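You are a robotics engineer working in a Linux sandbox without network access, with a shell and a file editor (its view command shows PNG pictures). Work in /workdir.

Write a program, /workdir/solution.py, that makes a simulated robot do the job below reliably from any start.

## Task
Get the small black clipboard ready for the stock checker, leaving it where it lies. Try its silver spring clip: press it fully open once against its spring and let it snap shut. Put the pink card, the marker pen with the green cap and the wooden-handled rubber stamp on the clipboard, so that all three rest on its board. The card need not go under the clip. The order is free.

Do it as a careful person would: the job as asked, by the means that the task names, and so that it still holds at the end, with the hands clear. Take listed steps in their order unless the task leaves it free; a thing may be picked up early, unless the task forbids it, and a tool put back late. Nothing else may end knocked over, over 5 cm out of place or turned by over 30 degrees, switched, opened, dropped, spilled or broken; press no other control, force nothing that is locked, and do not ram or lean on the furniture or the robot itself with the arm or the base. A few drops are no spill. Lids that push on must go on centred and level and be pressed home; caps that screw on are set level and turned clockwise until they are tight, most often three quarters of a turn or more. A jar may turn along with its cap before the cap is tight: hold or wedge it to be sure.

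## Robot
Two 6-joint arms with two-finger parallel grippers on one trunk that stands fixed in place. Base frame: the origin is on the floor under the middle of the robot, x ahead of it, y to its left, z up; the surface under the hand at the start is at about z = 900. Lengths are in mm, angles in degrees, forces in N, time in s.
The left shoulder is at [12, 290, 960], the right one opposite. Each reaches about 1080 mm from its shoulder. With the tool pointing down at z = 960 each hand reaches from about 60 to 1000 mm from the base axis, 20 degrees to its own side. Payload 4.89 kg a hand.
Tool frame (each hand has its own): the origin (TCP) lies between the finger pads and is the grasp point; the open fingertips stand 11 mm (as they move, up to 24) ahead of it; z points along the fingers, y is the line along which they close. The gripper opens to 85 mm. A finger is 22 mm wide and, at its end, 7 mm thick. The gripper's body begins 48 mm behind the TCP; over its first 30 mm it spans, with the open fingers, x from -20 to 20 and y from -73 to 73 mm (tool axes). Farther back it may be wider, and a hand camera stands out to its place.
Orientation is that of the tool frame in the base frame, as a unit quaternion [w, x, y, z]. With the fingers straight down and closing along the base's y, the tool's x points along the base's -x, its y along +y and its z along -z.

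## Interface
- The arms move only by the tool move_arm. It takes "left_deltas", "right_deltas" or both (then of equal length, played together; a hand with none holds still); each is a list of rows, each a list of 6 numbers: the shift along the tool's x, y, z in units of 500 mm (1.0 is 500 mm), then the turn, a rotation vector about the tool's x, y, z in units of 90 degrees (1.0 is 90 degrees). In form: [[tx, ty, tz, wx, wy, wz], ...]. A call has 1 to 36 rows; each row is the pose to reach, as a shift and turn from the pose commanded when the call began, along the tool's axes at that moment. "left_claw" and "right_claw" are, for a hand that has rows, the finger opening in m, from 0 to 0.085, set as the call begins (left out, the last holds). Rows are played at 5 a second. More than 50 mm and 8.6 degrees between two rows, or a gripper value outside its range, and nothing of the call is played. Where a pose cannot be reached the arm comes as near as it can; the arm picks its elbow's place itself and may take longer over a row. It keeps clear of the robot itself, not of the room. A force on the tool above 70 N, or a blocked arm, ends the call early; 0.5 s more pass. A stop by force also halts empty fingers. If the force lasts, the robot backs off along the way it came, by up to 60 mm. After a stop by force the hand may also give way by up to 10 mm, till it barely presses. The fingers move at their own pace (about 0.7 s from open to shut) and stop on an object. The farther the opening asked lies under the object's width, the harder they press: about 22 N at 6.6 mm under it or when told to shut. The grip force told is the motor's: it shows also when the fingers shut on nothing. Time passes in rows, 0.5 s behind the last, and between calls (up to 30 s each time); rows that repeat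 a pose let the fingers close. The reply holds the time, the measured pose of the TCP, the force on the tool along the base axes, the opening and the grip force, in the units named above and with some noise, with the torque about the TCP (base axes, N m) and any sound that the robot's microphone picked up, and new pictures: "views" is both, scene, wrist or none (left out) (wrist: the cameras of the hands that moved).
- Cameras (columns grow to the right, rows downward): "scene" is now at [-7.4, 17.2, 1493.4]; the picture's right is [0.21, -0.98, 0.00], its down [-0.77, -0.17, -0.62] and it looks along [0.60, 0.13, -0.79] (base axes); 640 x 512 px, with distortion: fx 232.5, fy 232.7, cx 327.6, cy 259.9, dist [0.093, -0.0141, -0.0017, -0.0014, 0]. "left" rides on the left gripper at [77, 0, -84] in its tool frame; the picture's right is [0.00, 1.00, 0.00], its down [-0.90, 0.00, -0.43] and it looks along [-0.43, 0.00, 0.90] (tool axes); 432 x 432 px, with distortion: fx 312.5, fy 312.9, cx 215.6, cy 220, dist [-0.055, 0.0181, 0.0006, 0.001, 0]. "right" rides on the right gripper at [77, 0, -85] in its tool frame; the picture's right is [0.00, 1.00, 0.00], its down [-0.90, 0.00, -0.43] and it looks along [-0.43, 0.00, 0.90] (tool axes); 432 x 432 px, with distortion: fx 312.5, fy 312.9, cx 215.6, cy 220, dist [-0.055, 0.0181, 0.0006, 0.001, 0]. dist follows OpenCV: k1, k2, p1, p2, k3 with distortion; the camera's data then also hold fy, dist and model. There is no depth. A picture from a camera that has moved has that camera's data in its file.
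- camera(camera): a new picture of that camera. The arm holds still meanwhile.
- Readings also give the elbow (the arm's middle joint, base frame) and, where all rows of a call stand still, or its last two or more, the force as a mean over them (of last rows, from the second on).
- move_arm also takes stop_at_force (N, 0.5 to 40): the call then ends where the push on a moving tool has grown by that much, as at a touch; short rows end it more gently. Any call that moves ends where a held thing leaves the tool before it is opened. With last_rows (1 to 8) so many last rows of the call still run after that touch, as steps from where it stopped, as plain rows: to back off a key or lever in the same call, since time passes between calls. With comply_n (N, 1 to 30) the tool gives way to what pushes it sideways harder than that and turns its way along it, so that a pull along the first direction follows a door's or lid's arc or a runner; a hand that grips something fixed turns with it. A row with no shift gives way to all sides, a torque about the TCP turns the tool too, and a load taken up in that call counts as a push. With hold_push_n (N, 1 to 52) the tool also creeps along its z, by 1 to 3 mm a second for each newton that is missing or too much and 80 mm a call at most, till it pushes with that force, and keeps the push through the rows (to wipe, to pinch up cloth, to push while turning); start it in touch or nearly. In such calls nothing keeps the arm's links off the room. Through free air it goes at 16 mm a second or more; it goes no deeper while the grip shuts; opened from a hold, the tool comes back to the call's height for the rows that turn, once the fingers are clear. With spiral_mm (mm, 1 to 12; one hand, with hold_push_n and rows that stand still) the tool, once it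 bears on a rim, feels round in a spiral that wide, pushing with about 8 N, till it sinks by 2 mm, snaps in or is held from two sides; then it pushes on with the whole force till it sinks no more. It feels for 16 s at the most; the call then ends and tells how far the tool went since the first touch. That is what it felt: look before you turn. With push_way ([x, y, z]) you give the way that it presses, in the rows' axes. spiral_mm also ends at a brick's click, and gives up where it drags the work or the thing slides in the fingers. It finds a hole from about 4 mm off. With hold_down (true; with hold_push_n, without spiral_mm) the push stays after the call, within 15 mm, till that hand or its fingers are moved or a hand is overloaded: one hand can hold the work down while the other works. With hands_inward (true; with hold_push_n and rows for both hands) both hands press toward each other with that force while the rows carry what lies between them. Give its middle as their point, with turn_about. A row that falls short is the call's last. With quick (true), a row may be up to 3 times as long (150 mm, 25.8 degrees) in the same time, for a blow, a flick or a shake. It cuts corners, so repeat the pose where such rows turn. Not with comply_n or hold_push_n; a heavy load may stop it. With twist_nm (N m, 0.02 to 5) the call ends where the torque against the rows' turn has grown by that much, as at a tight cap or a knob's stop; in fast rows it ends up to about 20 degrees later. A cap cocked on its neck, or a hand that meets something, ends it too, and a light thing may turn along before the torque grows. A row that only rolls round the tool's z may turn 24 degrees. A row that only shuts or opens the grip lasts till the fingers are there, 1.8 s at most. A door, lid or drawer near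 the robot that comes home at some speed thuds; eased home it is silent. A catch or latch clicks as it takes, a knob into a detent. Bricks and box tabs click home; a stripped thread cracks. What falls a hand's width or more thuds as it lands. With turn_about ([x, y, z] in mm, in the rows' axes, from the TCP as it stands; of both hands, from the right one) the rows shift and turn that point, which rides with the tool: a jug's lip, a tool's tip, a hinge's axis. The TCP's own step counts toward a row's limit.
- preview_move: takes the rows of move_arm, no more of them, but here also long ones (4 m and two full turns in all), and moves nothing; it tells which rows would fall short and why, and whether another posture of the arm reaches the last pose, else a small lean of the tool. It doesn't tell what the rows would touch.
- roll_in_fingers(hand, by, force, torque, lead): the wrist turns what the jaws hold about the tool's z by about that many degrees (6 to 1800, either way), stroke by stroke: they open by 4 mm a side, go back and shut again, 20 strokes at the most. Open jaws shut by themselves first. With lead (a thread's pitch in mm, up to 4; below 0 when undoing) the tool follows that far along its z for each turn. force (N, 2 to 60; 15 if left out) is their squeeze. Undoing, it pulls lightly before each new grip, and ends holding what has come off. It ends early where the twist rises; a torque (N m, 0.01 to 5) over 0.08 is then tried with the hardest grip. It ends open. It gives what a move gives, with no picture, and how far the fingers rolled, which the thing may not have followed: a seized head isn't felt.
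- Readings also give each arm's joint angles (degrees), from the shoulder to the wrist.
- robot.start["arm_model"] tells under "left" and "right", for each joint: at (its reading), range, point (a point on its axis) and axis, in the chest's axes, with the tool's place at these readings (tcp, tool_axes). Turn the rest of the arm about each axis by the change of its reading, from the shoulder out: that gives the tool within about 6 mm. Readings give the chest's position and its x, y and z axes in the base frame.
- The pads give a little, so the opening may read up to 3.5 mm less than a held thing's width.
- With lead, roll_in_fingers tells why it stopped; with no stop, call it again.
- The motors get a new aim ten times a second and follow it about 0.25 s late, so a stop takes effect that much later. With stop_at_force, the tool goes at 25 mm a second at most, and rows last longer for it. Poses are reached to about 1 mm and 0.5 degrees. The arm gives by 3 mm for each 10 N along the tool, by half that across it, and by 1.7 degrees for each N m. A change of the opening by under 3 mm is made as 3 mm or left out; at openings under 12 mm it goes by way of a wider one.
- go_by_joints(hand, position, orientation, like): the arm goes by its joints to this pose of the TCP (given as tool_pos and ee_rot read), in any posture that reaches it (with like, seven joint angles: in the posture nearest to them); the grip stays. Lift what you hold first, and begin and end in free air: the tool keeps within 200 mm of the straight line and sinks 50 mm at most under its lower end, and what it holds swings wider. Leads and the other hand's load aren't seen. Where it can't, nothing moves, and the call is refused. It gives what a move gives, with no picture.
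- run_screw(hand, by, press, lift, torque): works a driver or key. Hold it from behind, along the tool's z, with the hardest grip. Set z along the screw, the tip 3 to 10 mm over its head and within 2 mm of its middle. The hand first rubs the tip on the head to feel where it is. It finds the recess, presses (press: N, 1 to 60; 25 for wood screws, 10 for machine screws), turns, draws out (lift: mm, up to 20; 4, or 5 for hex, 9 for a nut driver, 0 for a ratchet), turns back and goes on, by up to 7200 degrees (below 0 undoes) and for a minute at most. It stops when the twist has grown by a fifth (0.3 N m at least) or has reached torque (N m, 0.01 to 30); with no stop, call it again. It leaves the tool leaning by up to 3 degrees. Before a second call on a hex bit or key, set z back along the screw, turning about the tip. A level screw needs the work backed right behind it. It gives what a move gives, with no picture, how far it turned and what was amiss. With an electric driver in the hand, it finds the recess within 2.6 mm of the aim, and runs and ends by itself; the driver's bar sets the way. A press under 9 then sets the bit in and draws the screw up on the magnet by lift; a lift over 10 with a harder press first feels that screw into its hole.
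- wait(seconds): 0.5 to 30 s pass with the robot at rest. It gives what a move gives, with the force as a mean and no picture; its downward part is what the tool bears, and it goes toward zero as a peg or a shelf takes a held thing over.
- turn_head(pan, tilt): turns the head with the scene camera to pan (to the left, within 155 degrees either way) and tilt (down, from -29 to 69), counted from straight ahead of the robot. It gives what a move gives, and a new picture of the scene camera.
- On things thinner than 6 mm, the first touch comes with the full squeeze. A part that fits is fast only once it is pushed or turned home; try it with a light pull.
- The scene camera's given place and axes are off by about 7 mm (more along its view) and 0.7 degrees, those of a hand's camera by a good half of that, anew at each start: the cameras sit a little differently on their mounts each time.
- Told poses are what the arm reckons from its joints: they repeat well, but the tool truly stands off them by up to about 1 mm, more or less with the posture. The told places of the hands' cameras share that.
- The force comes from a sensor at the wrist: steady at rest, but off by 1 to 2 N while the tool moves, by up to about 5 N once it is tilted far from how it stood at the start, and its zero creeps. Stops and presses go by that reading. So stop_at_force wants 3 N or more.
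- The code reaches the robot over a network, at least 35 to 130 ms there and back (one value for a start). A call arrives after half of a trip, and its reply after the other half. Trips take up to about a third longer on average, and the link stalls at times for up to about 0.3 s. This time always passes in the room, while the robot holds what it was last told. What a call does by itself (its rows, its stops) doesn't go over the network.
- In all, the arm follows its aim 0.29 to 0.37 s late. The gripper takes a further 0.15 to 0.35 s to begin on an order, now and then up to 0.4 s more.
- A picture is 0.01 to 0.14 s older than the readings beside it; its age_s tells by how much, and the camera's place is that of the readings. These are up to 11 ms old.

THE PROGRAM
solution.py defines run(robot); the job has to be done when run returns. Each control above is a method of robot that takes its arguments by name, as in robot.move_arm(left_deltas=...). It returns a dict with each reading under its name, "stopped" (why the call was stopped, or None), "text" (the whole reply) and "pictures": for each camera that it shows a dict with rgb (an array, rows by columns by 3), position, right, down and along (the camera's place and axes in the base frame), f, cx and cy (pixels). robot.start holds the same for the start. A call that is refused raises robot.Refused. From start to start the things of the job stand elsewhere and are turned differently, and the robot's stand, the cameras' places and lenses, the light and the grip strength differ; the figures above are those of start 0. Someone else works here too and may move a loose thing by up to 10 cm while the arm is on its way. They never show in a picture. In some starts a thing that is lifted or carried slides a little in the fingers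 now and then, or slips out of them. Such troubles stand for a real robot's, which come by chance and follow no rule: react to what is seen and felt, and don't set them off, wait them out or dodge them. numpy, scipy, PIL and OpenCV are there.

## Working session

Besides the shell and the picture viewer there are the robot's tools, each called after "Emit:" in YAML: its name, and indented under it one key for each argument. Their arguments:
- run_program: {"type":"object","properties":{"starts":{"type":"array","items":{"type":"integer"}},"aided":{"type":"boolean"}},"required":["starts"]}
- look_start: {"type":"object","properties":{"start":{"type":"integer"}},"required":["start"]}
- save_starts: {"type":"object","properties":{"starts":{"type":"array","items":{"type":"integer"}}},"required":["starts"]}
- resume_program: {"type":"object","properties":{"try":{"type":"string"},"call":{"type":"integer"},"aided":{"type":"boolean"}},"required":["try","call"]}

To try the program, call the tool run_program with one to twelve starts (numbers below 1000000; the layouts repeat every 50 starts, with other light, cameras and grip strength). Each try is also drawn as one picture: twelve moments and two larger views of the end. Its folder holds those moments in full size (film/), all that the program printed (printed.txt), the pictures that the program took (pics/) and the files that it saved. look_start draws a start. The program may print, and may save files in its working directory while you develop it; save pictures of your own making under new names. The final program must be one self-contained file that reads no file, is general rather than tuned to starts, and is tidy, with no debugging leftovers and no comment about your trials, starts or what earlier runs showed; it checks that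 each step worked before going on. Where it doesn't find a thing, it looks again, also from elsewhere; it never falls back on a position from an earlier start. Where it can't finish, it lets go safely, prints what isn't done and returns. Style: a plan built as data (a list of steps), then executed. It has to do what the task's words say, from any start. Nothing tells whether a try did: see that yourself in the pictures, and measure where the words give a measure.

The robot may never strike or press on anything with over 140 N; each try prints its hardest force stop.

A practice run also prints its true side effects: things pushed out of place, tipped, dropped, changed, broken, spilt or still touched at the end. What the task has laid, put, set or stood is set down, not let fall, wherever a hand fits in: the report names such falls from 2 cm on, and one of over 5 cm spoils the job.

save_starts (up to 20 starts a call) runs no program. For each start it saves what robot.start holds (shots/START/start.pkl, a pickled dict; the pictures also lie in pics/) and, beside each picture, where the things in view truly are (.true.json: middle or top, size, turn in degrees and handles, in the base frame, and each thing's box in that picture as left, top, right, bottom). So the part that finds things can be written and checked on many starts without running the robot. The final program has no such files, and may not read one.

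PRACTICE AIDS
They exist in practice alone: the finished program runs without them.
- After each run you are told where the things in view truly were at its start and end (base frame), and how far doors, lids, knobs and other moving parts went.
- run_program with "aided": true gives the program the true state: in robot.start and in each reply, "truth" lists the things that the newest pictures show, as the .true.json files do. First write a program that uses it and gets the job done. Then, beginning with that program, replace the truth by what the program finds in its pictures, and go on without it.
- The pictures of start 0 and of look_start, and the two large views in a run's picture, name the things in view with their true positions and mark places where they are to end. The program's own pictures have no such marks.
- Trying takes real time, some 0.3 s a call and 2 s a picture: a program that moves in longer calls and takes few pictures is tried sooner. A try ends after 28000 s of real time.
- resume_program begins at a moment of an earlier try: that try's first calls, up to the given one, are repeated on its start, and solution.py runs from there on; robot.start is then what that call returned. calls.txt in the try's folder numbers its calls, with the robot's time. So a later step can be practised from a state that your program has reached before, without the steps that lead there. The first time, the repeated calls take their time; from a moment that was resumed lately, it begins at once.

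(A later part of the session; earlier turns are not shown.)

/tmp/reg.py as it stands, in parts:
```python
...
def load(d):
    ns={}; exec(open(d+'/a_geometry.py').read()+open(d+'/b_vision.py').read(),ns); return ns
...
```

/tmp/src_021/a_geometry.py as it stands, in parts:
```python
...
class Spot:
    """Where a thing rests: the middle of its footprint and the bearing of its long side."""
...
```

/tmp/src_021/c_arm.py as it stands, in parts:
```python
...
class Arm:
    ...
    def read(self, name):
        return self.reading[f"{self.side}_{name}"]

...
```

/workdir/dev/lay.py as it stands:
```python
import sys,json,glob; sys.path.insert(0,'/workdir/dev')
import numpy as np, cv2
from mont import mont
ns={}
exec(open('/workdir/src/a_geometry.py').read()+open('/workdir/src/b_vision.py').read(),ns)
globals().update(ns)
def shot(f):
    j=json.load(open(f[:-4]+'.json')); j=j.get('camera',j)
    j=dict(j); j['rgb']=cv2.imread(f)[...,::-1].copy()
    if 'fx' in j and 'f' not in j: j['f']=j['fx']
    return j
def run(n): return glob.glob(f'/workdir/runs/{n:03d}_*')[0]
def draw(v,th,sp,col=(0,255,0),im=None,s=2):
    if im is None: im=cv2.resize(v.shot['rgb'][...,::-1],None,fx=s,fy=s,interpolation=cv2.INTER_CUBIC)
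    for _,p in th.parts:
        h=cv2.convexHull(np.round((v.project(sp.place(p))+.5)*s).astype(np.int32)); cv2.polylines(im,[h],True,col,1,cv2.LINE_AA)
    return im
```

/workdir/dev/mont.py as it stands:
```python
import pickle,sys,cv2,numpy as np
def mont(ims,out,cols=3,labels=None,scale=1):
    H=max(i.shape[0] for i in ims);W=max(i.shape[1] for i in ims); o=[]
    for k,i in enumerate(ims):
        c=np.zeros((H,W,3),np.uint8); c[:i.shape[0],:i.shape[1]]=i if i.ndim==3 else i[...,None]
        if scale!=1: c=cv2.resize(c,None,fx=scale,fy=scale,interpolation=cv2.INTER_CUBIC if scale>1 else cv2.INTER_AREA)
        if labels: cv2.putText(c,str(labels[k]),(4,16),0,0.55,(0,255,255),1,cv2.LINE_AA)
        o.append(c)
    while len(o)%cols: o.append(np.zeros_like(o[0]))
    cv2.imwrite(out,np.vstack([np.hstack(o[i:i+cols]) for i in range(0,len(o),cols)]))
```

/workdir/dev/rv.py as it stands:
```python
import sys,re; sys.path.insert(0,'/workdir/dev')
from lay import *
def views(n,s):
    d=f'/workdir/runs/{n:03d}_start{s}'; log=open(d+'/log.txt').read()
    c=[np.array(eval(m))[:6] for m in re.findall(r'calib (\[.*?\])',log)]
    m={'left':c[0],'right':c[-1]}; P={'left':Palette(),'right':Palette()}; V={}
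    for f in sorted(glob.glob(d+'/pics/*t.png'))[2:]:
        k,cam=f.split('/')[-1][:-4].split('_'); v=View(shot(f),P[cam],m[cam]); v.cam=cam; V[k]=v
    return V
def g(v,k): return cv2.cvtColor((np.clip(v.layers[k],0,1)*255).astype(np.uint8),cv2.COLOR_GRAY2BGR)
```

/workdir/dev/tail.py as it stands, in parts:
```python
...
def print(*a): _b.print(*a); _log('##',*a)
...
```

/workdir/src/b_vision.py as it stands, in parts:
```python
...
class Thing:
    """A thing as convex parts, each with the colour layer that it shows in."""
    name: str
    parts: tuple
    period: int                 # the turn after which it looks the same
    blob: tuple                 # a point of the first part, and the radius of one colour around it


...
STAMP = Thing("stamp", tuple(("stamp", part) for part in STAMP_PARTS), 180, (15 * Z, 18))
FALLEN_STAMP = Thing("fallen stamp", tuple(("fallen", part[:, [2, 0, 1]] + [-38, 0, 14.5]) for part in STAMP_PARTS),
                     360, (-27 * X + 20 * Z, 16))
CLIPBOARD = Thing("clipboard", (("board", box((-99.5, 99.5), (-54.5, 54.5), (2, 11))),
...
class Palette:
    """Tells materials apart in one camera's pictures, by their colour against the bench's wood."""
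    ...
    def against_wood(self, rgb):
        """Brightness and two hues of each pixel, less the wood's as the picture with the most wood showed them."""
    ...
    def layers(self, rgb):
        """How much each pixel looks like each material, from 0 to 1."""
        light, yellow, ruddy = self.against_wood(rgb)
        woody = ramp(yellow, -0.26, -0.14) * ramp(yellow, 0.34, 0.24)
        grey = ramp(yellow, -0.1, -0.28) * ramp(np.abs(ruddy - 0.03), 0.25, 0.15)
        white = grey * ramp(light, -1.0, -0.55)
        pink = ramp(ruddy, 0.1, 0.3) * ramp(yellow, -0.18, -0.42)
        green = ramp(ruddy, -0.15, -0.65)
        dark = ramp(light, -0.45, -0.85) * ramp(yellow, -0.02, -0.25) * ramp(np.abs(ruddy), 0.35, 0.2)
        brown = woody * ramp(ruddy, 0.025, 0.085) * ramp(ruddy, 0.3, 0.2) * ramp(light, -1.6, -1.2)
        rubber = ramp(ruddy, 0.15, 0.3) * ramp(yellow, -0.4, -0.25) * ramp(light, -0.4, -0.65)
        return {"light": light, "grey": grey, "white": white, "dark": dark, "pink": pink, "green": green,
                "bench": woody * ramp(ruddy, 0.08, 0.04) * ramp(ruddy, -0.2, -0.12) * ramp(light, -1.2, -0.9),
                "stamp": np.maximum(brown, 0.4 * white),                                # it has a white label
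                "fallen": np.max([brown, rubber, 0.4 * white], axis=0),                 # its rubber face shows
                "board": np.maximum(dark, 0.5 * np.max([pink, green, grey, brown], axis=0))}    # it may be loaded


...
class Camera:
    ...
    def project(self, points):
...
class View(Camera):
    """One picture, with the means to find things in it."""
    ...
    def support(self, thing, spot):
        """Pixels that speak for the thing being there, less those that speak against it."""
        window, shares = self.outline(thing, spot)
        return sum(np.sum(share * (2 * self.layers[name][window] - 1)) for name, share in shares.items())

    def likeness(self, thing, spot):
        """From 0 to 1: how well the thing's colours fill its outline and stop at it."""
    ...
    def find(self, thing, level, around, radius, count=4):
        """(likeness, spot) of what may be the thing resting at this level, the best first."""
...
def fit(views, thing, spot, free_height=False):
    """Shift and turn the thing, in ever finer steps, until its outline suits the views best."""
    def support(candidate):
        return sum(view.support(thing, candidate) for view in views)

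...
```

Emit:
run_program:
  starts: [15,17,18,19,21,22]
  aided: true

```text
start 15: the program ran to its end; ended at 756 s after 384 calls; force stops 0; side effects: none; picture: runs/022_start15/film.png
truly, at the start (base frame, mm): small clipboard clip middle [909.0, -241.0, 920.0], turned to -0.0 degrees (shut 0.0, open 25.0); index card middle [581.0, -262.0, 901.0], turned -104.0 degrees; small clipboard middle [835.0, -225.0, 909.0], turned -102.0 degrees; marker pen middle [680.0, 277.0, 908.0], turned 0.0 degrees; rubber stamp middle [770.0, 321.0, 939.0], turned -107.0 degrees; white label roll middle [793.0, -369.0, 958.0], turned -90.0 degrees; sachet middle [614.0, 136.0, 908.0]; white label roll middle [757.0, -453.0, 958.0], turned -90.0 degrees; low open carton middle [780.0, -412.0, 952.0], turned -107.0 degrees; sachet middle [644.0, 26.0, 908.0]; marker cap middle [680.0, 222.0, 910.0], turned 0.0 degrees; label roll middle [738.0, 60.0, 937.0], turned -80.0 degrees; label roll middle [815.0, -105.0, 929.0], turned -70.0 degrees; handwritten note middle [605.0, -615.0, 900.0], its own corners [[569.0, -541.0, 901.0], [542.0, -668.0, 900.0], [640.0, -689.0, 900.0], [667.0, -562.0, 900.0]], 100% lying open; label roll middle [828.0, 5.0, 929.0], turned -20.0 degrees
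truly, at the end (base frame, mm): small clipboard clip middle [915.0, -244.0, 920.0], turned to -0.0 degrees (shut 0.0, open 25.0); index card middle [779.0, -234.0, 913.0], turned 167.0 degrees; small clipboard middle [842.0, -227.0, 909.0], turned -103.0 degrees; marker pen middle [820.0, -188.0, 920.0], turned -102.0 degrees; rubber stamp middle [862.0, -252.0, 951.0], turned -98.0 degrees; handwritten note middle [605.0, -615.0, 900.0], its own corners [[569.0, -541.0, 901.0], [542.0, -668.0, 900.0], [640.0, -689.0, 900.0], [667.0, -562.0, 900.0]], 100% lying open; marker cap middle [552.0, 750.0, 910.0], turned -90.0 degrees; white label roll middle [757.0, -453.0, 958.0], turned -90.0 degrees; marker pen middle [607.0, 750.0, 908.0], turned -90.0 degrees; low open carton middle [780.0, -412.0, 952.0], turned -107.0 degrees
truly, parts that move: small clipboard clip turns from 0 (shut) to 25 (open) degrees: -0 at the start, -0 to -0 on the way, -0 at the end; tape gun pressure roller turns from 0 (shut) to 360 (open) degrees: -0 at the start, -0 to -0 on the way, -0 at the end
lay the card on the board: the card is not between the fingers
lay the card on the board: TEST dropped
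put the marker on the board: TEST dropped
put the stamp on the board: TEST dropped
Not done: the clip has not been tried

start 17: the program ran to its end; ended at 935 s after 521 calls; force stops 0; side effects: none; picture: runs/022_start17/film.png
truly, at the start (base frame, mm): small clipboard clip middle [809.0, -241.0, 920.0], turned to -0.0 degrees (shut 0.0, open 25.0); index card middle [470.0, -145.0, 901.0], turned -58.0 degrees; small clipboard middle [735.0, -225.0, 909.0], turned -102.0 degrees; marker pen middle [580.0, 277.0, 908.0], turned 0.0 degrees; rubber stamp middle [672.0, 217.0, 939.0], turned 124.0 degrees; white label roll middle [693.0, -369.0, 958.0], turned -90.0 degrees; sachet middle [514.0, 136.0, 908.0]; label roll middle [715.0, -105.0, 929.0], turned -70.0 degrees; low open carton middle [680.0, -412.0, 952.0], turned -107.0 degrees; white label roll middle [657.0, -453.0, 958.0], turned -90.0 degrees; sachet middle [544.0, 26.0, 908.0]; label roll middle [638.0, 60.0, 937.0], turned -80.0 degrees; marker cap middle [580.0, 222.0, 910.0], turned 0.0 degrees; label roll middle [728.0, 5.0, 929.0], turned -20.0 degrees; wad of clear bags middle [840.0, 3.0, 963.0]
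truly, at the end (base frame, mm): small clipboard clip middle [809.0, -241.0, 920.0], turned to -0.0 degrees (shut 0.0, open 25.0); index card middle [668.0, -234.0, 913.0], turned -16.0 degrees; small clipboard middle [735.0, -225.0, 909.0], turned -102.0 degrees; marker pen middle [721.0, -189.0, 920.0], turned -102.0 degrees; rubber stamp middle [569.0, -206.0, 916.0], turned 74.0 degrees; handwritten note middle [505.0, -615.0, 900.0], its own corners [[469.0, -541.0, 901.0], [442.0, -668.0, 900.0], [540.0, -689.0, 900.0], [567.0, -562.0, 900.0]], 100% lying open; white label roll middle [657.0, -453.0, 958.0], turned -90.0 degrees; low open carton middle [680.0, -412.0, 952.0], turned -107.0 degrees; marker cap middle [452.0, 750.0, 910.0], turned -90.0 degrees; white label roll middle [693.0, -369.0, 958.0], turned -90.0 degrees; marker pen middle [507.0, 750.0, 908.0], turned -90.0 degrees; sachet middle [514.0, 136.0, 908.0]
truly, parts that move: small clipboard clip turns from 0 (shut) to 25 (open) degrees: -0 at the start, -0 to -0 on the way, -0 at the end; tape gun pressure roller turns from 0 (shut) to 360 (open) degrees: -0 at the start, -0 to -0 on the way, -0 at the end
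lay the card on the board: the card is no longer where it was
lay the card on the board: TEST dropped
put the marker on the board: TEST dropped
put the stamp on the board: TEST dropped
put the stamp on the board: the stamp is no longer where it was
put the stamp on the board: the stamp is no longer where it was
put the stamp on the board: the stamp is no longer where it was
put the stamp on the board: the stamp is no longer where it was
put the stamp on the board: the stamp is no longer where it was
check the board: the stamp is no longer where it was
check the board: the stamp is no longer where it was
check the board: the stamp is no longer where it was
Not done: the stamp is not on the board; the clip has not been tried

start 18: the program ran to its end; ended at 1122 s after 609 calls; force stops 0; side effects: none; picture: runs/022_start18/film.png
truly, at the start (base frame, mm): small clipboard clip middle [809.0, -191.0, 920.0], turned to -0.0 degrees (shut 0.0, open 25.0); index card middle [515.0, -115.0, 901.0], turned 71.0 degrees; small clipboard middle [735.0, -175.0, 909.0], turned -102.0 degrees; marker pen middle [580.0, 327.0, 908.0], turned 0.0 degrees; rubber stamp middle [690.0, 298.0, 939.0], turned 15.0 degrees; marker cap middle [580.0, 272.0, 910.0], turned 0.0 degrees; white label roll middle [693.0, -319.0, 958.0], turned -90.0 degrees; white label roll middle [657.0, -403.0, 958.0], turned -90.0 degrees; low open carton middle [680.0, -362.0, 952.0], turned -107.0 degrees; sachet middle [514.0, 186.0, 908.0]; label roll middle [638.0, 110.0, 937.0], turned -80.0 degrees; sachet middle [544.0, 76.0, 908.0]; label roll middle [728.0, 55.0, 929.0], turned -20.0 degrees; label roll middle [715.0, -55.0, 929.0], turned -70.0 degrees;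 handwritten note middle [505.0, -565.0, 900.0], its own corners [[470.0, -491.0, 901.0], [442.0, -618.0, 900.0], [540.0, -639.0, 900.0], [567.0, -512.0, 900.0]], 100% lying open; wad of clear bags middle [840.0, 53.0, 963.0]
truly, at the end (base frame, mm): small clipboard clip middle [813.0, -192.0, 920.0], turned to -0.0 degrees (shut 0.0, open 25.0); index card middle [680.0, -183.0, 913.0], turned -13.0 degrees; small clipboard middle [739.0, -176.0, 909.0], turned -102.0 degrees; marker pen middle [725.0, -140.0, 920.0], turned -102.0 degrees; rubber stamp middle [763.0, -203.0, 951.0], turned -102.0 degrees; handwritten note middle [505.0, -565.0, 900.0], its own corners [[470.0, -491.0, 901.0], [442.0, -618.0, 900.0], [540.0, -639.0, 900.0], [567.0, -512.0, 900.0]], 100% lying open; white label roll middle [657.0, -403.0, 958.0], turned -90.0 degrees; low open carton middle [680.0, -362.0, 952.0], turned -107.0 degrees; white label roll middle [693.0, -319.0, 958.0], turned -90.0 degrees; sachet middle [514.0, 186.0, 908.0]; marker cap middle [452.0, 800.0, 910.0], turned -90.0 degrees; marker pen middle [507.0, 800.0, 908.0], turned -90.0 degrees
truly, parts that move: small clipboard clip turns from 0 (shut) to 25 (open) degrees: -0 at the start, -0 to -0 on the way, -0 at the end; tape gun pressure roller turns from 0 (shut) to 360 (open) degrees: -0 at the start, -0 to -0 on the way, -0 at the end
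lay the card on the board: TEST dropped
lay the card on the board: the card would not come to the bench's edge
lay the card on the board: the card would not come to the bench's edge
lay the card on the board: the card would not come to the bench's edge
put the marker on the board: it slipped out of the fingers
put the stamp on the board: TEST dropped
Not done: the clip has not been tried

start 19: the program ran to its end; ended at 981 s after 549 calls; force stops 0; side effects: none; picture: runs/022_start19/film.png
truly, at the start (base frame, mm): small clipboard clip middle [859.0, -191.0, 920.0], turned to -0.0 degrees (shut 0.0, open 25.0); index card middle [527.0, -88.0, 901.0], turned 72.0 degrees; small clipboard middle [785.0, -175.0, 909.0], turned -102.0 degrees; marker pen middle [630.0, 327.0, 908.0], turned 0.0 degrees; rubber stamp middle [530.0, 308.0, 939.0], turned 90.0 degrees; marker cap middle [630.0, 272.0, 910.0], turned 0.0 degrees; sachet middle [564.0, 186.0, 908.0]; white label roll middle [743.0, -319.0, 958.0], turned -90.0 degrees; label roll middle [688.0, 110.0, 937.0], turned -80.0 degrees; sachet middle [594.0, 76.0, 908.0]; white label roll middle [707.0, -403.0, 958.0], turned -90.0 degrees; low open carton middle [730.0, -362.0, 952.0], turned -107.0 degrees; label roll middle [765.0, -55.0, 929.0], turned -70.0 degrees; label roll middle [778.0, 55.0, 929.0], turned -20.0 degrees
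truly, at the end (base frame, mm): small clipboard clip middle [860.0, -191.0, 920.0], turned to -0.0 degrees (shut 0.0, open 25.0); index card middle [683.0, -172.0, 913.0], turned -12.0 degrees; small clipboard middle [786.0, -175.0, 909.0], turned -102.0 degrees; marker pen middle [771.0, -141.0, 920.0], turned -102.0 degrees; rubber stamp middle [804.0, -199.0, 951.0], turned 78.0 degrees; handwritten note middle [555.0, -565.0, 900.0], its own corners [[520.0, -491.0, 901.0], [492.0, -618.0, 900.0], [590.0, -639.0, 900.0], [617.0, -512.0, 900.0]], 100% lying open; white label roll middle [707.0, -403.0, 958.0], turned -90.0 degrees; marker cap middle [502.0, 800.0, 910.0], turned -90.0 degrees; low open carton middle [730.0, -362.0, 952.0], turned -107.0 degrees; sachet middle [564.0, 186.0, 908.0]; white label roll middle [743.0, -319.0, 958.0], turned -90.0 degrees; marker pen middle [557.0, 800.0, 908.0], turned -90.0 degrees
truly, parts that move: small clipboard clip turns from 0 (shut) to 25 (open) degrees: -0 at the start, -0 to -0 on the way, -0 at the end; tape gun pressure roller turns from 0 (shut) to 360 (open) degrees: -0 at the start, -0 to -0 on the way, -0 at the end
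lay the card on the board: TEST dropped
lay the card on the board: the card would not come to the bench's edge
lay the card on the board: the card is no longer where it was
lay the card on the board: the card is no longer where it was
lay the card on the board: the card is no longer where it was
lay the card on the board: the card is no longer where it was
bring the stamp over: it slipped out of the fingers
put the marker on the board: it slipped out of the fingers
put the stamp on the board: TEST dropped
check the board: the card is no longer where it was
check the board: the card is no longer where it was
check the board: the card is no longer where it was
Not done: the card is not on the board; the clip has not been tried

start 21: the program ran to its end; ended at 542 s after 283 calls; force stops 0; side effects: none; picture: runs/022_start21/film.png
truly, at the start (base frame, mm): small clipboard clip middle [859.0, -241.0, 920.0], turned to -0.0 degrees (shut 0.0, open 25.0); index card middle [506.0, -364.0, 901.0], turned 137.0 degrees; small clipboard middle [785.0, -225.0, 909.0], turned -102.0 degrees; marker pen middle [630.0, 277.0, 908.0], turned 0.0 degrees; rubber stamp middle [813.0, 238.0, 939.0], turned 62.0 degrees; sachet middle [564.0, 136.0, 908.0]; sachet middle [594.0, 26.0, 908.0]; label roll middle [688.0, 60.0, 937.0], turned -80.0 degrees; marker cap middle [630.0, 222.0, 910.0], turned 0.0 degrees; white label roll middle [743.0, -369.0, 958.0], turned -90.0 degrees; label roll middle [778.0, 5.0, 929.0], turned -20.0 degrees; white label roll middle [707.0, -453.0, 958.0], turned -90.0 degrees; low open carton middle [730.0, -412.0, 952.0], turned -107.0 degrees; label roll middle [765.0, -105.0, 929.0], turned -70.0 degrees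; wad of clear bags middle [890.0, 3.0, 963.0]; handwritten note middle [555.0, -615.0, 900.0], its own corners [[519.0, -541.0, 901.0], [492.0, -668.0, 900.0], [590.0, -689.0, 900.0], [617.0, -562.0, 900.0]], 100% lying open
truly, at the end (base frame, mm): small clipboard clip middle [859.0, -241.0, 920.0], turned to -0.0 degrees (shut 0.0, open 25.0); index card middle [727.0, -226.0, 913.0], turned 168.0 degrees; small clipboard middle [785.0, -225.0, 909.0], turned -102.0 degrees; marker pen middle [771.0, -186.0, 920.0], turned -102.0 degrees; rubber stamp middle [806.0, -250.0, 951.0], turned 77.0 degrees; handwritten note middle [555.0, -615.0, 900.0], its own corners [[519.0, -541.0, 901.0], [492.0, -668.0, 900.0], [590.0, -689.0, 900.0], [617.0, -562.0, 900.0]], 100% lying open; white label roll middle [707.0, -453.0, 958.0], turned -90.0 degrees; marker cap middle [502.0, 750.0, 910.0], turned -90.0 degrees; marker pen middle [557.0, 750.0, 908.0], turned -90.0 degrees; low open carton middle [730.0, -412.0, 952.0], turned -107.0 degrees; white label roll middle [743.0, -369.0, 958.0], turned -90.0 degrees
truly, parts that move: small clipboard clip turns from 0 (shut) to 25 (open) degrees: -0 at the start, -0 to -0 on the way, -0 at the end; tape gun pressure roller turns from 0 (shut) to 360 (open) degrees: -0 at the start, -0 to -0 on the way, -0 at the end
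lay the card on the board: TEST dropped
put the marker on the board: TEST dropped
put the stamp on the board: TEST dropped
Not done: the clip has not been tried

start 22: the program ran to its end; ended at 632 s after 338 calls; force stops 0; side effects: none; picture: runs/022_start22/film.png
truly, at the start (base frame, mm): small clipboard clip middle [809.0, -241.0, 920.0], turned to -0.0 degrees (shut 0.0, open 25.0); index card middle [525.0, -185.0, 901.0], turned -88.0 degrees; small clipboard middle [735.0, -225.0, 909.0], turned -102.0 degrees; marker pen middle [580.0, 277.0, 908.0], turned 0.0 degrees; rubber stamp middle [699.0, 453.0, 939.0], turned -42.0 degrees; marker cap middle [580.0, 222.0, 910.0], turned 0.0 degrees; sachet middle [514.0, 136.0, 908.0]; label roll middle [638.0, 60.0, 937.0], turned -80.0 degrees; sachet middle [544.0, 26.0, 908.0]; white label roll middle [693.0, -369.0, 958.0], turned -90.0 degrees; label roll middle [715.0, -105.0, 929.0], turned -70.0 degrees; low open carton middle [680.0, -412.0, 952.0], turned -107.0 degrees; label roll middle [728.0, 5.0, 929.0], turned -20.0 degrees; white label roll middle [657.0, -453.0, 958.0], turned -90.0 degrees; wad of clear bags middle [840.0, 3.0, 963.0]; handwritten note middle [505.0, -615.0, 900.0], its own corners [[469.0, -541.0, 901.0], [442.0, -668.0, 900.0], [540.0, -689.0, 900.0], [567.0, -562.0, 900.0]], 100% lying open
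truly, at the end (base frame, mm): small clipboard clip middle [809.0, -241.0, 920.0], turned to -0.0 degrees (shut 0.0, open 25.0); index card middle [678.0, -231.0, 913.0], turned 170.0 degrees; small clipboard middle [735.0, -225.0, 909.0], turned -102.0 degrees; marker pen middle [721.0, -188.0, 921.0], turned -102.0 degrees; rubber stamp middle [756.0, -259.0, 951.0], turned -103.0 degrees; handwritten note middle [505.0, -615.0, 900.0], its own corners [[469.0, -541.0, 901.0], [442.0, -668.0, 900.0], [540.0, -689.0, 900.0], [567.0, -562.0, 900.0]], 100% lying open; white label roll middle [657.0, -453.0, 958.0], turned -90.0 degrees; low open carton middle [680.0, -412.0, 952.0], turned -107.0 degrees; marker cap middle [452.0, 750.0, 910.0], turned -90.0 degrees; white label roll middle [693.0, -369.0, 958.0], turned -90.0 degrees; marker pen middle [507.0, 750.0, 908.0], turned -90.0 degrees; sachet middle [514.0, 136.0, 908.0]
truly, parts that move: small clipboard clip turns from 0 (shut) to 25 (open) degrees: -0 at the start, -0 to -0 on the way, -0 at the end; tape gun pressure roller turns from 0 (shut) to 360 (open) degrees: -0 at the start, -0 to -0 on the way, -0 at the end; tape gun tape roll turns from 0 (shut) to 360 (open) degrees: 0.1 at the start, 0.1 to 0.1 on the way, 0.1 at the end
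put the marker on the board: TEST dropped
put the marker on the board: the fingers met something on the way to the marker
put the marker on the board: the fingers met something on the way to the marker
put the marker on the board: the fingers met something on the way to the marker
put the marker on the board: the fingers met something on the way to the marker
put the marker on the board: the fingers met something on the way to the marker
put the stamp on the board: TEST dropped
Not done: the clip has not been tried
```

```bash
cd /workdir; for s in 15 19; do echo "=== $s"; sed -n '/lay the card on the board$/,/bring the stamp over$/p' runs/022_start$s/log.txt | grep -v -E 'free|measure clipboard' | cut -c1-120 | head -42; done
```

```text
=== 15
43 66.5 lay the card on the board
   51 measure card (579.7,-261.3,900.0,76.0) [0.99, 0.97] err(-1.3,0.7,0.0,0.0)
   56 confirm card d [0.8 0.1] 0.0 0.99 err(-0.5,0.8,0.0,0.0)
     press 7 [ 579.6 -261.   912.4] [-2.3, -0.4, 15.8]
   ! 61 102.3 [] stopped in row 3 (right hand): the held thing left the tool; the commanded pose is now the measured one
   68 measure card (571.8,-161.9,900.0,19.0) [0.99, 0.98] err(-1.2,1.1,0.0,0.0)
   71 confirm card d [ 1.  -0.7] -0.2 0.99 err(-0.2,0.4,0.0,-0.2)
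     press 7 [ 571.9 -161.3  912.4] [-1.8, -1.1, 15.2]
   ! 76 140.9 [] stopped in row 4 (right hand): the held thing left the tool; the commanded pose is now the measured one
   82 measure card (576.9,-140.3,900.0,4.5) [0.99, 0.98] err(-1.1,0.7,0.0,0.5)
   85 confirm card d [-0.3  0.2] 0.0 1.0 err(-1.4,0.9,0.0,0.5)
     press 7 [ 598.8 -138.3  923.5] [-2.2, -0.9, 14.4]
   ! 90 170.2 [] stopped in row 4 (right hand): the held thing left the tool; the commanded pose is now the measured one
   96 measure card (521.4,-144.6,900.0,4.2) [0.99, 0.98] err(-1.6,0.4,0.0,0.2)
     101 grip 0 [ 458.7 -149.7  901.3] 0.0 29.6
## lay the card on the board: the card is not between the fingers
   115 measure card (575.3,-117.4,900.0,4.2) [0.99, 0.98] err(-0.7,0.6,0.0,0.2)
   120 confirm card d [0.2 0.3] 0.0 1.0 err(-0.4,0.8,0.0,0.2)
     press 7 [ 597.8 -115.4  923.5] [-2.4, -0.9, 14.2]
   ! 125 237.0 [] stopped in row 4 (right hand): the held thing left the tool; the commanded pose is now the measured on
   131 measure card (522.8,-138.6,900.0,3.5) [0.99, 0.98] err(-2.2,0.4,0.0,-0.5)
     136 grip 0 [ 460.  -142.2  901.3] 2.4 33.8
     141 grip 0 [ 555.7 -182.4  969.5] 0.0 32.3
## lay the card on the board: TEST dropped
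   153 measure card (637.2,-200.0,900.0,-11.8) [0.99, 0.97] err(-0.8,1.0,0.0,0.2)
   158 confirm card d [0.2 1. ] 0.0 0.99 err(-0.6,1.9,0.0,0.2)
     press 7 [ 637.6 -200.3  912.5] [-0.3, -0.6, 14.0]
   ! 163 316.1 [] stopped in row 4 (right hand): the held thing left the tool; the commanded pose is now the measured on
   169 measure card (582.1,-142.4,900.0,2.2) [0.98, 0.97] err(-0.9,0.6,0.0,0.2)
   172 confirm card d [-0.3  0.1] -0.2 1.0 err(-1.1,0.7,0.0,0.0)
     press 7 [ 604.7 -140.8  923.5] [-2.3, -0.2, 13.9]
   182 measure card (519.6,-145.2,900.0,4.0) [0.99, 0.98] err(-1.4,0.8,0.0,0.0)
     187 grip 0 [ 457.  -150.4  901.6] 2.4 33.4
     191 grip 18 [ 721.9 -219.6  961.3] 17.8 0.1
   199 measure card (774.7,-228.9,912.0,-12.0) [0.99, 0.99] err(-0.3,2.1,0.0,0.0)
199 396.9 bring the stamp over
=== 19
43 67.0 lay the card on the board
   51 measure card (525.9,-87.7,900.0,72.2) [0.99, 0.98] err(-1.1,0.3,0.0,0.2)
   56 confirm card d [0.2 0.7] 0.0 1.0 err(-0.9,1.0,0.0,0.2)
     press 7 [525.5 -87.8 913. ] [-2.1, -1.3, 15.7]
   ! 61 102.8 [] stopped in row 3 (right hand): the held thing left the tool; the commanded pose is now the measured one
   68 measure card (525.0,-133.0,900.0,15.0) [0.99, 0.99] err(-1.0,1.0,0.0,0.0)
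   71 confirm card d [-0.6  0.4] 0.0 0.99 err(-1.6,1.4,0.0,0.0)
     press 7 [ 546.4 -127.2  924. ] [-2.3, -2.0, 15.3]
   81 measure card (465.6,-141.5,900.0,4.5) [0.99, 0.99] err(-1.4,0.5,0.0,-0.5)
     86 grip 0 [ 403.  -146.1  901.6] 2.4 30.2
     91 grip 0 [ 610.6 -157.3  968.9] 0.0 28.5
## lay the card on the board: TEST dropped
   103 measure card (693.7,-174.4,912.0,-11.0) [0.97, 0.96] err(-0.3,0.6,0.0,0.0)
   108 confirm card d [0.6 0.3] 0.5 0.95 err(0.3,0.9,0.0,0.5)
     press 7 [ 650.4 -165.8  929.8] [-2.7, -0.8, 13.6]
   120 measure card (691.8,-174.9,912.0,-12.0) [0.97, 0.95] err(-1.2,1.1,0.0,0.0)
   123 confirm card d [0.9 0.7] 0.8 0.94 err(-0.3,1.8,0.0,0.8)
     press 7 [ 647.5 -165.4  929.1] [-2.6, -0.1, 14.0]
   135 measure card (690.9,-174.5,912.0,-11.8) [0.97, 0.95] err(-1.1,0.5,0.0,0.2)
   138 confirm card d [0.8 0.4] 0.5 0.95 err(-0.2,0.9,0.0,0.8)
     press 7 [ 646.6 -165.4  929.1] [-3.0, -0.5, 14.0]
   150 measure card (690.1,-174.3,912.0,-12.0) [0.97, 0.96] err(-0.9,0.7,0.0,0.0)
   153 confirm card d [0.6 0.5] 0.5 0.94 err(-0.3,1.2,0.0,0.5)
     press 7 [ 646.  -164.8  929. ] [-2.3, -1.0, 14.1]
   165 measure card (689.1,-174.2,912.0,-12.2) [0.97, 0.95] err(-0.9,0.8,0.0,-0.2)
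   168 confirm card d [0.8 0.1] 0.5 0.95 err(-0.1,0.9,0.0,0.2)
     press 7 [ 644.1 -164.6  928.7] [-2.5, -0.6, 13.1]
   180 measure card (688.2,-173.7,912.0,-11.8) [0.97, 0.96] err(-0.8,0.3,0.0,0.2)
   183 confirm card d [1. 0.] 0.0 0.95 err(0.2,0.3,0.0,0.2)
     press 7 [ 644.4 -164.3  928.7] [-2.9, -1.1, 13.4]
   195 measure card (687.8,-173.6,912.0,-12.0) [0.97, 0.96] err(-0.2,0.4,0.0,0.0)
## lay the card on the board: the card would not come to the bench's edge
   204 measure card (687.5,-173.5,912.0,-12.0) [0.97, 0.97] err(-0.5,0.5,0.0,0.0)
   209 confirm card d [0.6 0.5] 0.5 0.95 err(0.1,1.1,0.0,0.5)
     press 7 [ 643.5 -163.5  928.7] [-2.5, -1.3, 13.9]
   221 measure card (686.3,-173.4,912.0,-12.2) [0.97, 0.95] err(-0.7,0.6,0.0,-0.2)
   224 confirm card d [0.9 0.5] 0.2 0.94 err(0.2,1.1,0.0,0.0)
     press 7 [ 642.6 -163.7  928.8] [-2.9, -0.6, 12.9]
   236 measure card (685.8,-172.9,912.0,-12.0) [0.97, 0.95] err(-1.2,1.1,0.0,0.0)
   239 confirm card d [0.6 0.6] 0.2 0.94 err(-0.6,1.7,0.0,0.2)
     press 7 [ 641.8 -163.2  928.6] [-3.4, -0.3, 13.4]
   251 measure card (684.7,-172.8,912.0,-12.2) [0.97, 0.96] err(-1.3,0.2,0.0,-0.2)
```

```bash
cd /workdir && for s in 18; do echo "=== $s"; sed -n '/TEST dropped/,/bring the stamp over$/p' runs/022_start$s/log.txt | grep -E 'measure card|measure clipboard|##|grip' | cut -c1-100 | head -36; done; echo; sed -n '/put the stamp on the board: TEST/,$p' runs/022_start17/log.txt | head -12 | cut -c1-120; echo;  sed -n '/marker on the board: TEST/,$p' runs/022_start22/log.txt | head -12 | cut -c1-120
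```

```text
=== 18
## lay the card on the board: TEST dropped
     122 grip 13 [ 534.  -152.6  971.2] 12.7 0.1
   129 measure clipboard (733.0,-176.3,900.0,-12.2) [0.99, 0.99] err(-2.0,-1.3,0.0,-0.2)
   133 measure card (611.0,-167.1,900.0,-10.2) [0.84, 0.77] err(1.0,-1.1,2.0,-0.2)
   150 measure card (610.2,-166.7,900.0,-10.2) [0.83, 0.77] err(1.2,-0.7,2.0,0.8)
   165 measure card (608.1,-166.3,900.0,-10.8) [0.84, 0.78] err(1.1,-0.3,2.0,0.2)
   180 measure card (606.8,-166.2,900.0,-11.0) [0.85, 0.78] err(1.8,-0.2,2.0,0.0)
   195 measure card (605.1,-166.3,900.0,-11.5) [0.85, 0.79] err(1.1,-0.3,2.0,0.5)
   210 measure card (603.5,-166.0,900.0,-11.8) [0.86, 0.79] err(1.5,-1.0,2.0,0.2)
   225 measure card (602.8,-165.5,900.0,-11.5) [0.86, 0.79] err(0.8,-0.5,2.0,0.5)
## lay the card on the board: the card would not come to the bench's edge
   230 measure clipboard (733.2,-176.4,900.0,-12.2) [0.99, 0.99] err(-1.8,-1.4,0.0,-0.2)
   234 measure card (602.9,-165.5,900.0,-11.5) [0.85, 0.79] err(0.9,-0.5,2.0,0.5)
   251 measure card (601.6,-165.3,900.0,-11.8) [0.87, 0.79] err(1.6,-0.3,2.0,0.2)
   266 measure card (600.1,-165.0,900.0,-12.0) [0.86, 0.8] err(1.1,-1.0,2.0,0.0)
   281 measure card (598.6,-164.7,900.0,-11.5) [0.87, 0.79] err(1.6,-0.7,2.0,0.5)
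   296 measure card (595.3,-164.2,900.0,-12.5) [0.87, 0.8] err(1.3,-1.2,1.0,0.5)
   311 measure card (592.4,-163.4,900.0,-12.8) [0.88, 0.81] err(0.4,-0.4,1.0,0.2)
   326 measure card (590.7,-163.2,900.0,-12.8) [0.89, 0.81] err(0.7,-1.2,1.0,0.2)
## lay the card on the board: the card would not come to the bench's edge
   331 measure clipboard (733.7,-176.4,900.0,-12.0) [0.99, 0.99] err(-1.3,-1.4,0.0,0.0)
   335 measure card (590.7,-163.0,900.0,-12.5) [0.88, 0.81] err(0.7,-1.0,1.0,0.5)
   352 measure card (588.0,-162.4,900.0,-13.2) [0.88, 0.81] err(1.0,-0.4,1.0,0.8)
   367 measure card (586.2,-162.3,900.0,-13.2) [0.89, 0.82] err(1.2,-0.3,1.0,0.8)
   382 measure card (584.1,-161.9,900.0,-13.5) [0.9, 0.82] err(1.1,-0.9,1.0,0.5)
   397 measure card (581.5,-160.4,900.0,-12.8) [0.92, 0.83] err(1.5,-0.4,1.0,0.2)
   412 measure card (577.8,-159.4,900.0,-13.0) [0.92, 0.86] err(0.8,-0.4,1.0,0.0)
   425 measure card (511.4,-144.2,900.0,-12.5) [0.98, 0.98] err(-0.6,-1.2,0.0,-0.5)
## lay the card on the board: the card would not come to the bench's edge
   430 measure clipboard (738.4,-177.0,900.0,-12.5) [0.99, 0.99] err(-0.6,-1.0,0.0,-0.5)
   434 measure card (511.5,-144.2,900.0,-12.5) [0.98, 0.98] err(-0.5,-1.2,0.0,-0.5)
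   449 measure card (419.3,-141.3,900.0,0.8) [0.99, 0.98] err(-0.7,-1.3,0.0,-0.2)
     454 grip 0 [ 356.3 -141.5  901.6] 2.4 33.8
     458 grip 18 [ 626.6 -171.   960.7] 18.1 0.1
   466 measure card (680.8,-183.8,912.0,-12.8) [0.97, 0.96] err(0.8,-0.8,0.0,0.2)
## put the stamp on the board: TEST dropped

## put the stamp on the board: TEST dropped
   330 measure fallen stamp None [0.4, 0.11] 
   336 measure stamp (567.1,-203.1,900.0,-9.5) [0.52, 0.6] err(-1.9,2.9,1.0,-83.5)
   free [ 493.7 -297.5  900. ] [ 493.7 -297.5  900. ]
   lane aside 0
   341 confirm stamp d [ 2.9 -7.1] -18.2 0.51 err(1.1,-4.2,1.0,78.2)
   343 confirm stamp d [-4.9  7.5] 17.5 0.6 err(-3.8,3.2,1.0,-84.2)
## put the stamp on the board: the stamp is no longer where it was
   349 measure fallen stamp None [0.42, 0.4] 
   353 measure fallen stamp None [0.43, 0.4] 
   357 measure fallen stamp None [0.43, 0.41] 
   361 measure stamp (566.6,-203.3,900.0,-10.0) [0.52, 0.6] err(-2.4,2.7,1.0,-84.0)

## put the marker on the board: TEST dropped
   170 measure marker (643.5,-176.3,900.0,-10.2) [0.81, 0.73] err(2.7,0.5,-9.0,-0.8)
   clutter 47 0.99
   174 measure clipboard (734.7,-225.5,900.0,-12.2) [0.97, 0.98] err(-0.3,-0.5,0.0,-0.2)
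   177 confirm marker d [-1.1 -1.6] -0.2 0.97 err(1.7,-1.1,-9.0,-1.0)
## put the marker on the board: the fingers met something on the way to the marker
   184 measure marker (645.7,-176.4,900.0,-10.0) [0.82, 0.77] err(4.9,0.4,-9.0,-0.5)
   clutter 47 0.99
   188 measure clipboard (734.9,-225.6,900.0,-12.0) [0.97, 0.98] err(-0.1,-0.6,0.0,0.0)
   191 confirm marker d [-3.4 -2.1] -0.5 0.96 err(1.5,-1.7,-9.0,-1.0)
## put the marker on the board: the fingers met something on the way to the marker
   198 measure marker (645.1,-176.6,900.0,-10.2) [0.84, 0.78] err(4.3,0.2,-9.0,-0.8)
```

```bash
cd /workdir && cat > /tmp/a.py <<'E'
import sys; sys.path.insert(0,'/workdir/dev')
from rv import *
V=views(22,17); c0=np.array([569,-206,916.]); ims=[]; ls=[]
ks=[k for k in V if int(k)>368][:12]
for k in ks:
    v=V[k]; c=v.project(c0).astype(int)
    if not(0<c[0]<432 and 0<c[1]<432): continue
    im=cv2.resize(v.shot['rgb'][...,::-1],None,fx=2,fy=2); st=cv2.resize(g(v,'fallen'),None,fx=2,fy=2)
    x,y=np.clip(2*c,130,864-130); ims+= [im[y-130:y+130,x-130:x+130],st[y-130:y+130,x-130:x+130]]; ls.append(k)
ims=ims[:20]; ls=ls[:10]
mont(ims[0:10:2]+ims[1:10:2]+ims[10::2],'/workdir/view/a.png',5,ls[:5]*2+ls[5:])
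E
python3 /tmp/a.py; grep -n 'camera' runs/022_start17/calls.txt | sed -n '1,3p'; ls runs/022_start17/pics/*.png | sed 's/.*\///' | awk -F_ '$1>350 && $1<420' | tr '\n' ' '
```

```text
5:5 9.7 s camera
9:9 16.4 s camera
11:11 19.1 s camera
352_right.png 354_right.png 356_right.png 358_right.png 361_right.png 363_right.png 371_right.png 373_right.png 375_right.png 377_right.png 379_right.png 381_right.png 383_right.png 385_right.png 388_right.png 391_right.png 395_right.png 397_right.png 399_right.png 401_right.png 403_right.png 405_right.png 407_right.png 409_right.png 411_right.png 414_right.png 417_right.png 
```

View /workdir/view/a.png

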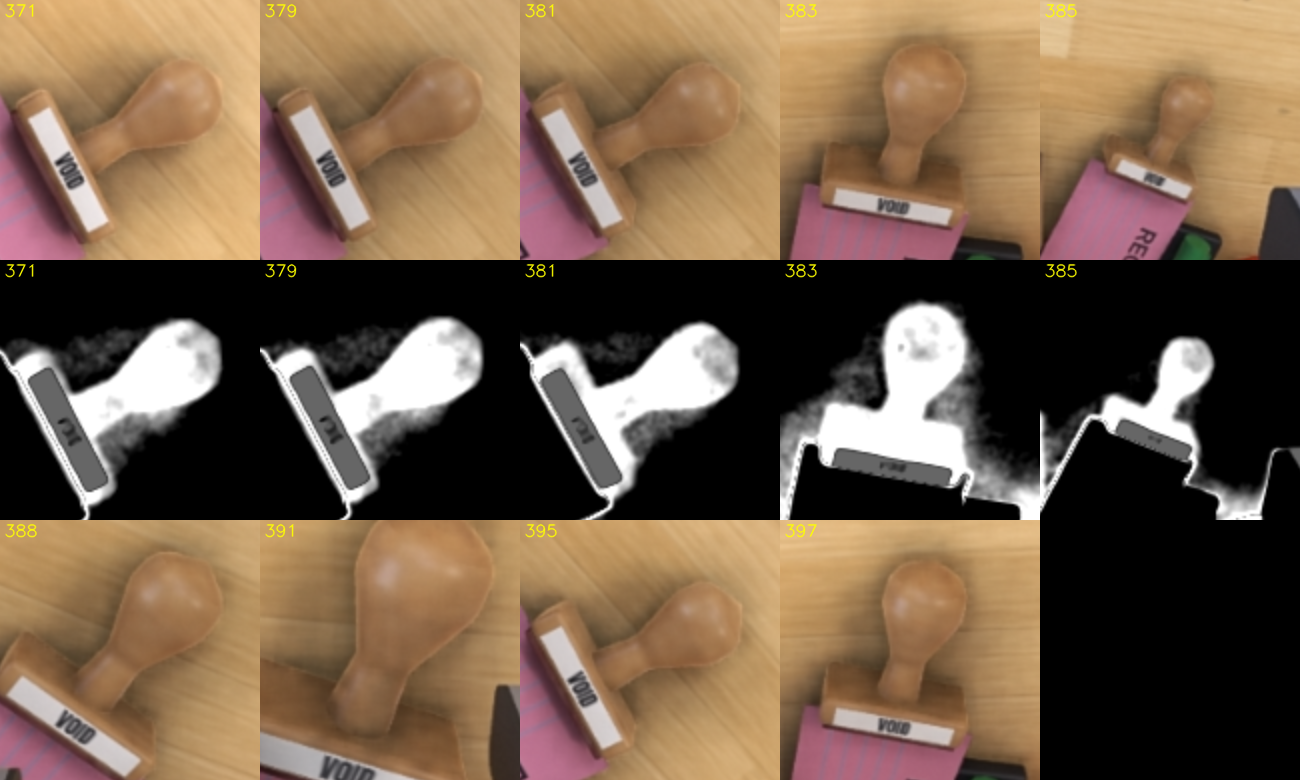

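```bash
cd /workdir && cat > dev/pairs.py <<'E'
import sys,re,os,pickle; sys.path.insert(0,'/workdir/dev')
from lay import *
def pairs(d,what):
    log=open(d+'/log.txt').read()
    c=[np.array(eval(m))[:6] for m in re.findall(r'calib (\[.*?\])',log)]
    m={'left':c[0],'right':c[-1]}
    calls=[int(l.split()[0]) for l in open(d+'/calls.txt') if l.split()[-1] in('camera','turn_head') or ' turn_head' in l]
    fs=sorted(glob.glob(d+'/pics/*.png'),key=lambda f:int(os.path.basename(f).split('_')[0]))[3:]
    assert len(fs)==len(calls),(d,len(fs),len(calls))
    want=re.findall(r'^ +(\d+) measure (%s) (\(.*?\)) (\[.*?\]) *(err\(.*\))?'%what,log,re.M)
    P={'left':Palette(),'right':Palette()}; pal={}
    for f in fs:
        cam=f[:-4].split('_')[-1]
        if cam!='scene':
            P[cam].against_wood(cv2.imread(f)[...,::-1]); pal[f]=(P[cam].share,P[cam].hue,P[cam].light)
    out=[]
    for n,name,sp,lk,err in want:
        two=[f for f,k in zip(fs,calls) if k<=int(n)][-2:]
        out.append((d.split('/')[-1],int(n),name,eval(sp),eval(err[3:]) if err else None,[(f,pal[f],m[f[:-4].split('_')[-1]]) for f in two]))
    return out
def mkviews(e):
    vs=[]
    for f,p,m in e[5]:
        P=Palette(); P.share,P.hue,P.light=9,p[1],p[2]; vs.append(View(shot(f),P,m))
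    return vs
if __name__=='__main__':
    A=[]
    for d in sorted(glob.glob('/workdir/runs/02[0-9]_*')): A+=pairs(d,'stamp|fallen stamp')
    pickle.dump(A,open('/tmp/pairs.pkl','wb')); print(len(A))
E
python3 dev/pairs.py
python3 - <<'E'
p='/workdir/src/b_vision.py'; s=open(p).read()
s=s.replace("360, (-27 * X + 20 * Z, 16))","360, (20 * X + 16 * Z, 14))")
s=s.replace("# a point of the first part, and the radius of one colour around it","# a point amid the first part's colour, and the radius of that patch")
s=s.replace("np.max([brown, rubber, 0.4 * white], axis=0),","np.max([brown, rubber, 0.5 * white], axis=0),")
open(p,'w').write(s)
E
cat > /tmp/a.py <<'E'
import sys; sys.path.insert(0,'/workdir/dev')
from pairs import *
A=pickle.load(open('/tmp/pairs.pkl','rb')); R=[]
for e in A:
    vs=mkviews(e); sp=Spot(*e[3]); r=[]
    for th in (STAMP,FALLEN_STAMP):
        f=[fit(vs,th,s) for l,s in vs[0].find(th,sp.z,sp.middle,90)[:2]]
        if not f: r+=[0,0]; continue
        b=max(f,key=lambda s:min(v.likeness(th,s) for v in vs)); r+=[min(v.likeness(th,b) for v in vs),sum(v.support(th,b) for v in vs)]
    fallen=e[2]!='stamp' or (e[0]=='022_start17' and e[1]>330)
    R.append((fallen,*r))
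    if fallen or r[0]-r[2]<0.2 or r[1]<1.1*r[3]: print(e[0],e[1],'FALLEN' if fallen else 'up',np.round(r,2).tolist(),e[3][2], round(b.yaw))
R=np.array(R); U=R[R[:,0]==0]; print(len(U),np.percentile(U[:,1],[0,10,50]),np.percentile(U[:,3],[50,90,100]))
E
python3 /tmp/a.py
```

```text
121
020_start7 67 FALLEN [0.45, 2995.3, 0.66, 7883.61] 900.0 0
021_start74 226 up [0.66, 7564.36, 0.49, 6182.49] 912.0 -10
022_start17 336 FALLEN [0.52, 3438.49, 0.71, 5554.6] 900.0 164
022_start17 361 FALLEN [0.53, 3431.85, 0.71, 5501.48] 900.0 164
022_start17 386 FALLEN [0.52, 3387.5, 0.71, 5506.88] 900.0 163
022_start17 411 FALLEN [0.53, 3337.29, 0.7, 5487.47] 900.0 164
022_start17 436 FALLEN [0.52, 3373.07, 0.7, 5513.2] 900.0 164
022_start17 453 FALLEN [0.53, 3465.07, 0.71, 5553.29] 900.0 164
022_start17 482 FALLEN [0.52, 3354.81, 0.71, 5501.96] 900.0 164
022_start17 511 FALLEN [0.52, 3330.33, 0.69, 5534.83] 900.0 164
022_start18 584 up [0.81, 6911.02, 0.29, 8542.93] 912.0 179
022_start19 491 up [0.84, 7586.99, 0.35, 7334.89] 912.0 -26
022_start21 282 up [0.68, 7900.77, 0.5, 6169.42] 912.0 -10
022_start22 128 up [0.52, 7898.36, 0.34, 5464.99] 900.0 -128
022_start22 240 up [0.56, 7833.34, 0.36, 5101.41] 900.0 -126
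022_start22 288 up [0.53, 7781.93, 0.37, 5103.66] 900.0 -127
022_start22 312 up [0.63, 7664.25, 0.43, 5647.36] 912.0 -11
112 [0.52086598 0.68200211 0.78041025] [0.42377153 0.52307485 0.55223516]
```

```bash
cd /workdir && grep 'measure stamp' runs/022_start22/log.txt | cut -c1-100; cat > /tmp/a.py <<'E'
import sys; sys.path.insert(0,'/workdir/dev')
from pairs import *
A=pickle.load(open('/tmp/pairs.pkl','rb')); ims=[]; st=[]
for e in [e for e in A if e[0]=='022_start22'][:2]:
    for v,q in zip(mkviews(e),e[5]):
        sp=Spot(*e[3]); print(q[1],v.likeness(STAMP,sp)); ims.append(draw(v,STAMP,sp,s=1)); st.append(g(v,'stamp'))
mont(ims+st,'/workdir/view/a.png',4,None,0.75)
E
python3 /tmp/a.py
```

```text
   106 measure stamp (698.7,453.1,900.0,-42.2) [0.84, 0.83] err(-0.3,0.1,0.0,-0.2)
   128 measure stamp (499.9,-303.6,900.0,76.0) [0.81, 0.52] err(0.9,-0.6,0.0,0.0)
   240 measure stamp (499.7,-304.0,900.0,75.8) [0.82, 0.56] err(0.7,-1.0,0.0,-0.2)
   270 measure stamp (598.5,-217.4,900.0,79.8) [0.85, 0.82] err(0.5,-0.4,0.0,1.8)
   288 measure stamp (497.1,-303.1,900.0,75.0) [0.84, 0.53] err(1.1,-1.1,0.0,0.0)
   308 measure stamp (760.4,-250.0,912.0,77.5) [0.87, 0.72] err(1.4,-1.0,0.0,0.5)
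   312 measure stamp (761.5,-250.2,912.0,76.8) [0.86, 0.63] err(2.5,-1.2,0.0,-0.2)
(np.float64(0.46454903978052126), (np.float32(0.33365107), np.float32(0.04913473)), np.float32(4.946864)) 0.8400110155344009Traceback (most recent call last):
  File "/tmp/a.py", line 6, in <module>
    sp=Spot(*e[3]); print(q[1],v.likeness(STAMP,sp)); ims.append(draw(v,STAMP,sp,s=1)); st.append(g(v,'stamp'))
                                                                                                  ^
NameError: name 'g' is not defined
```

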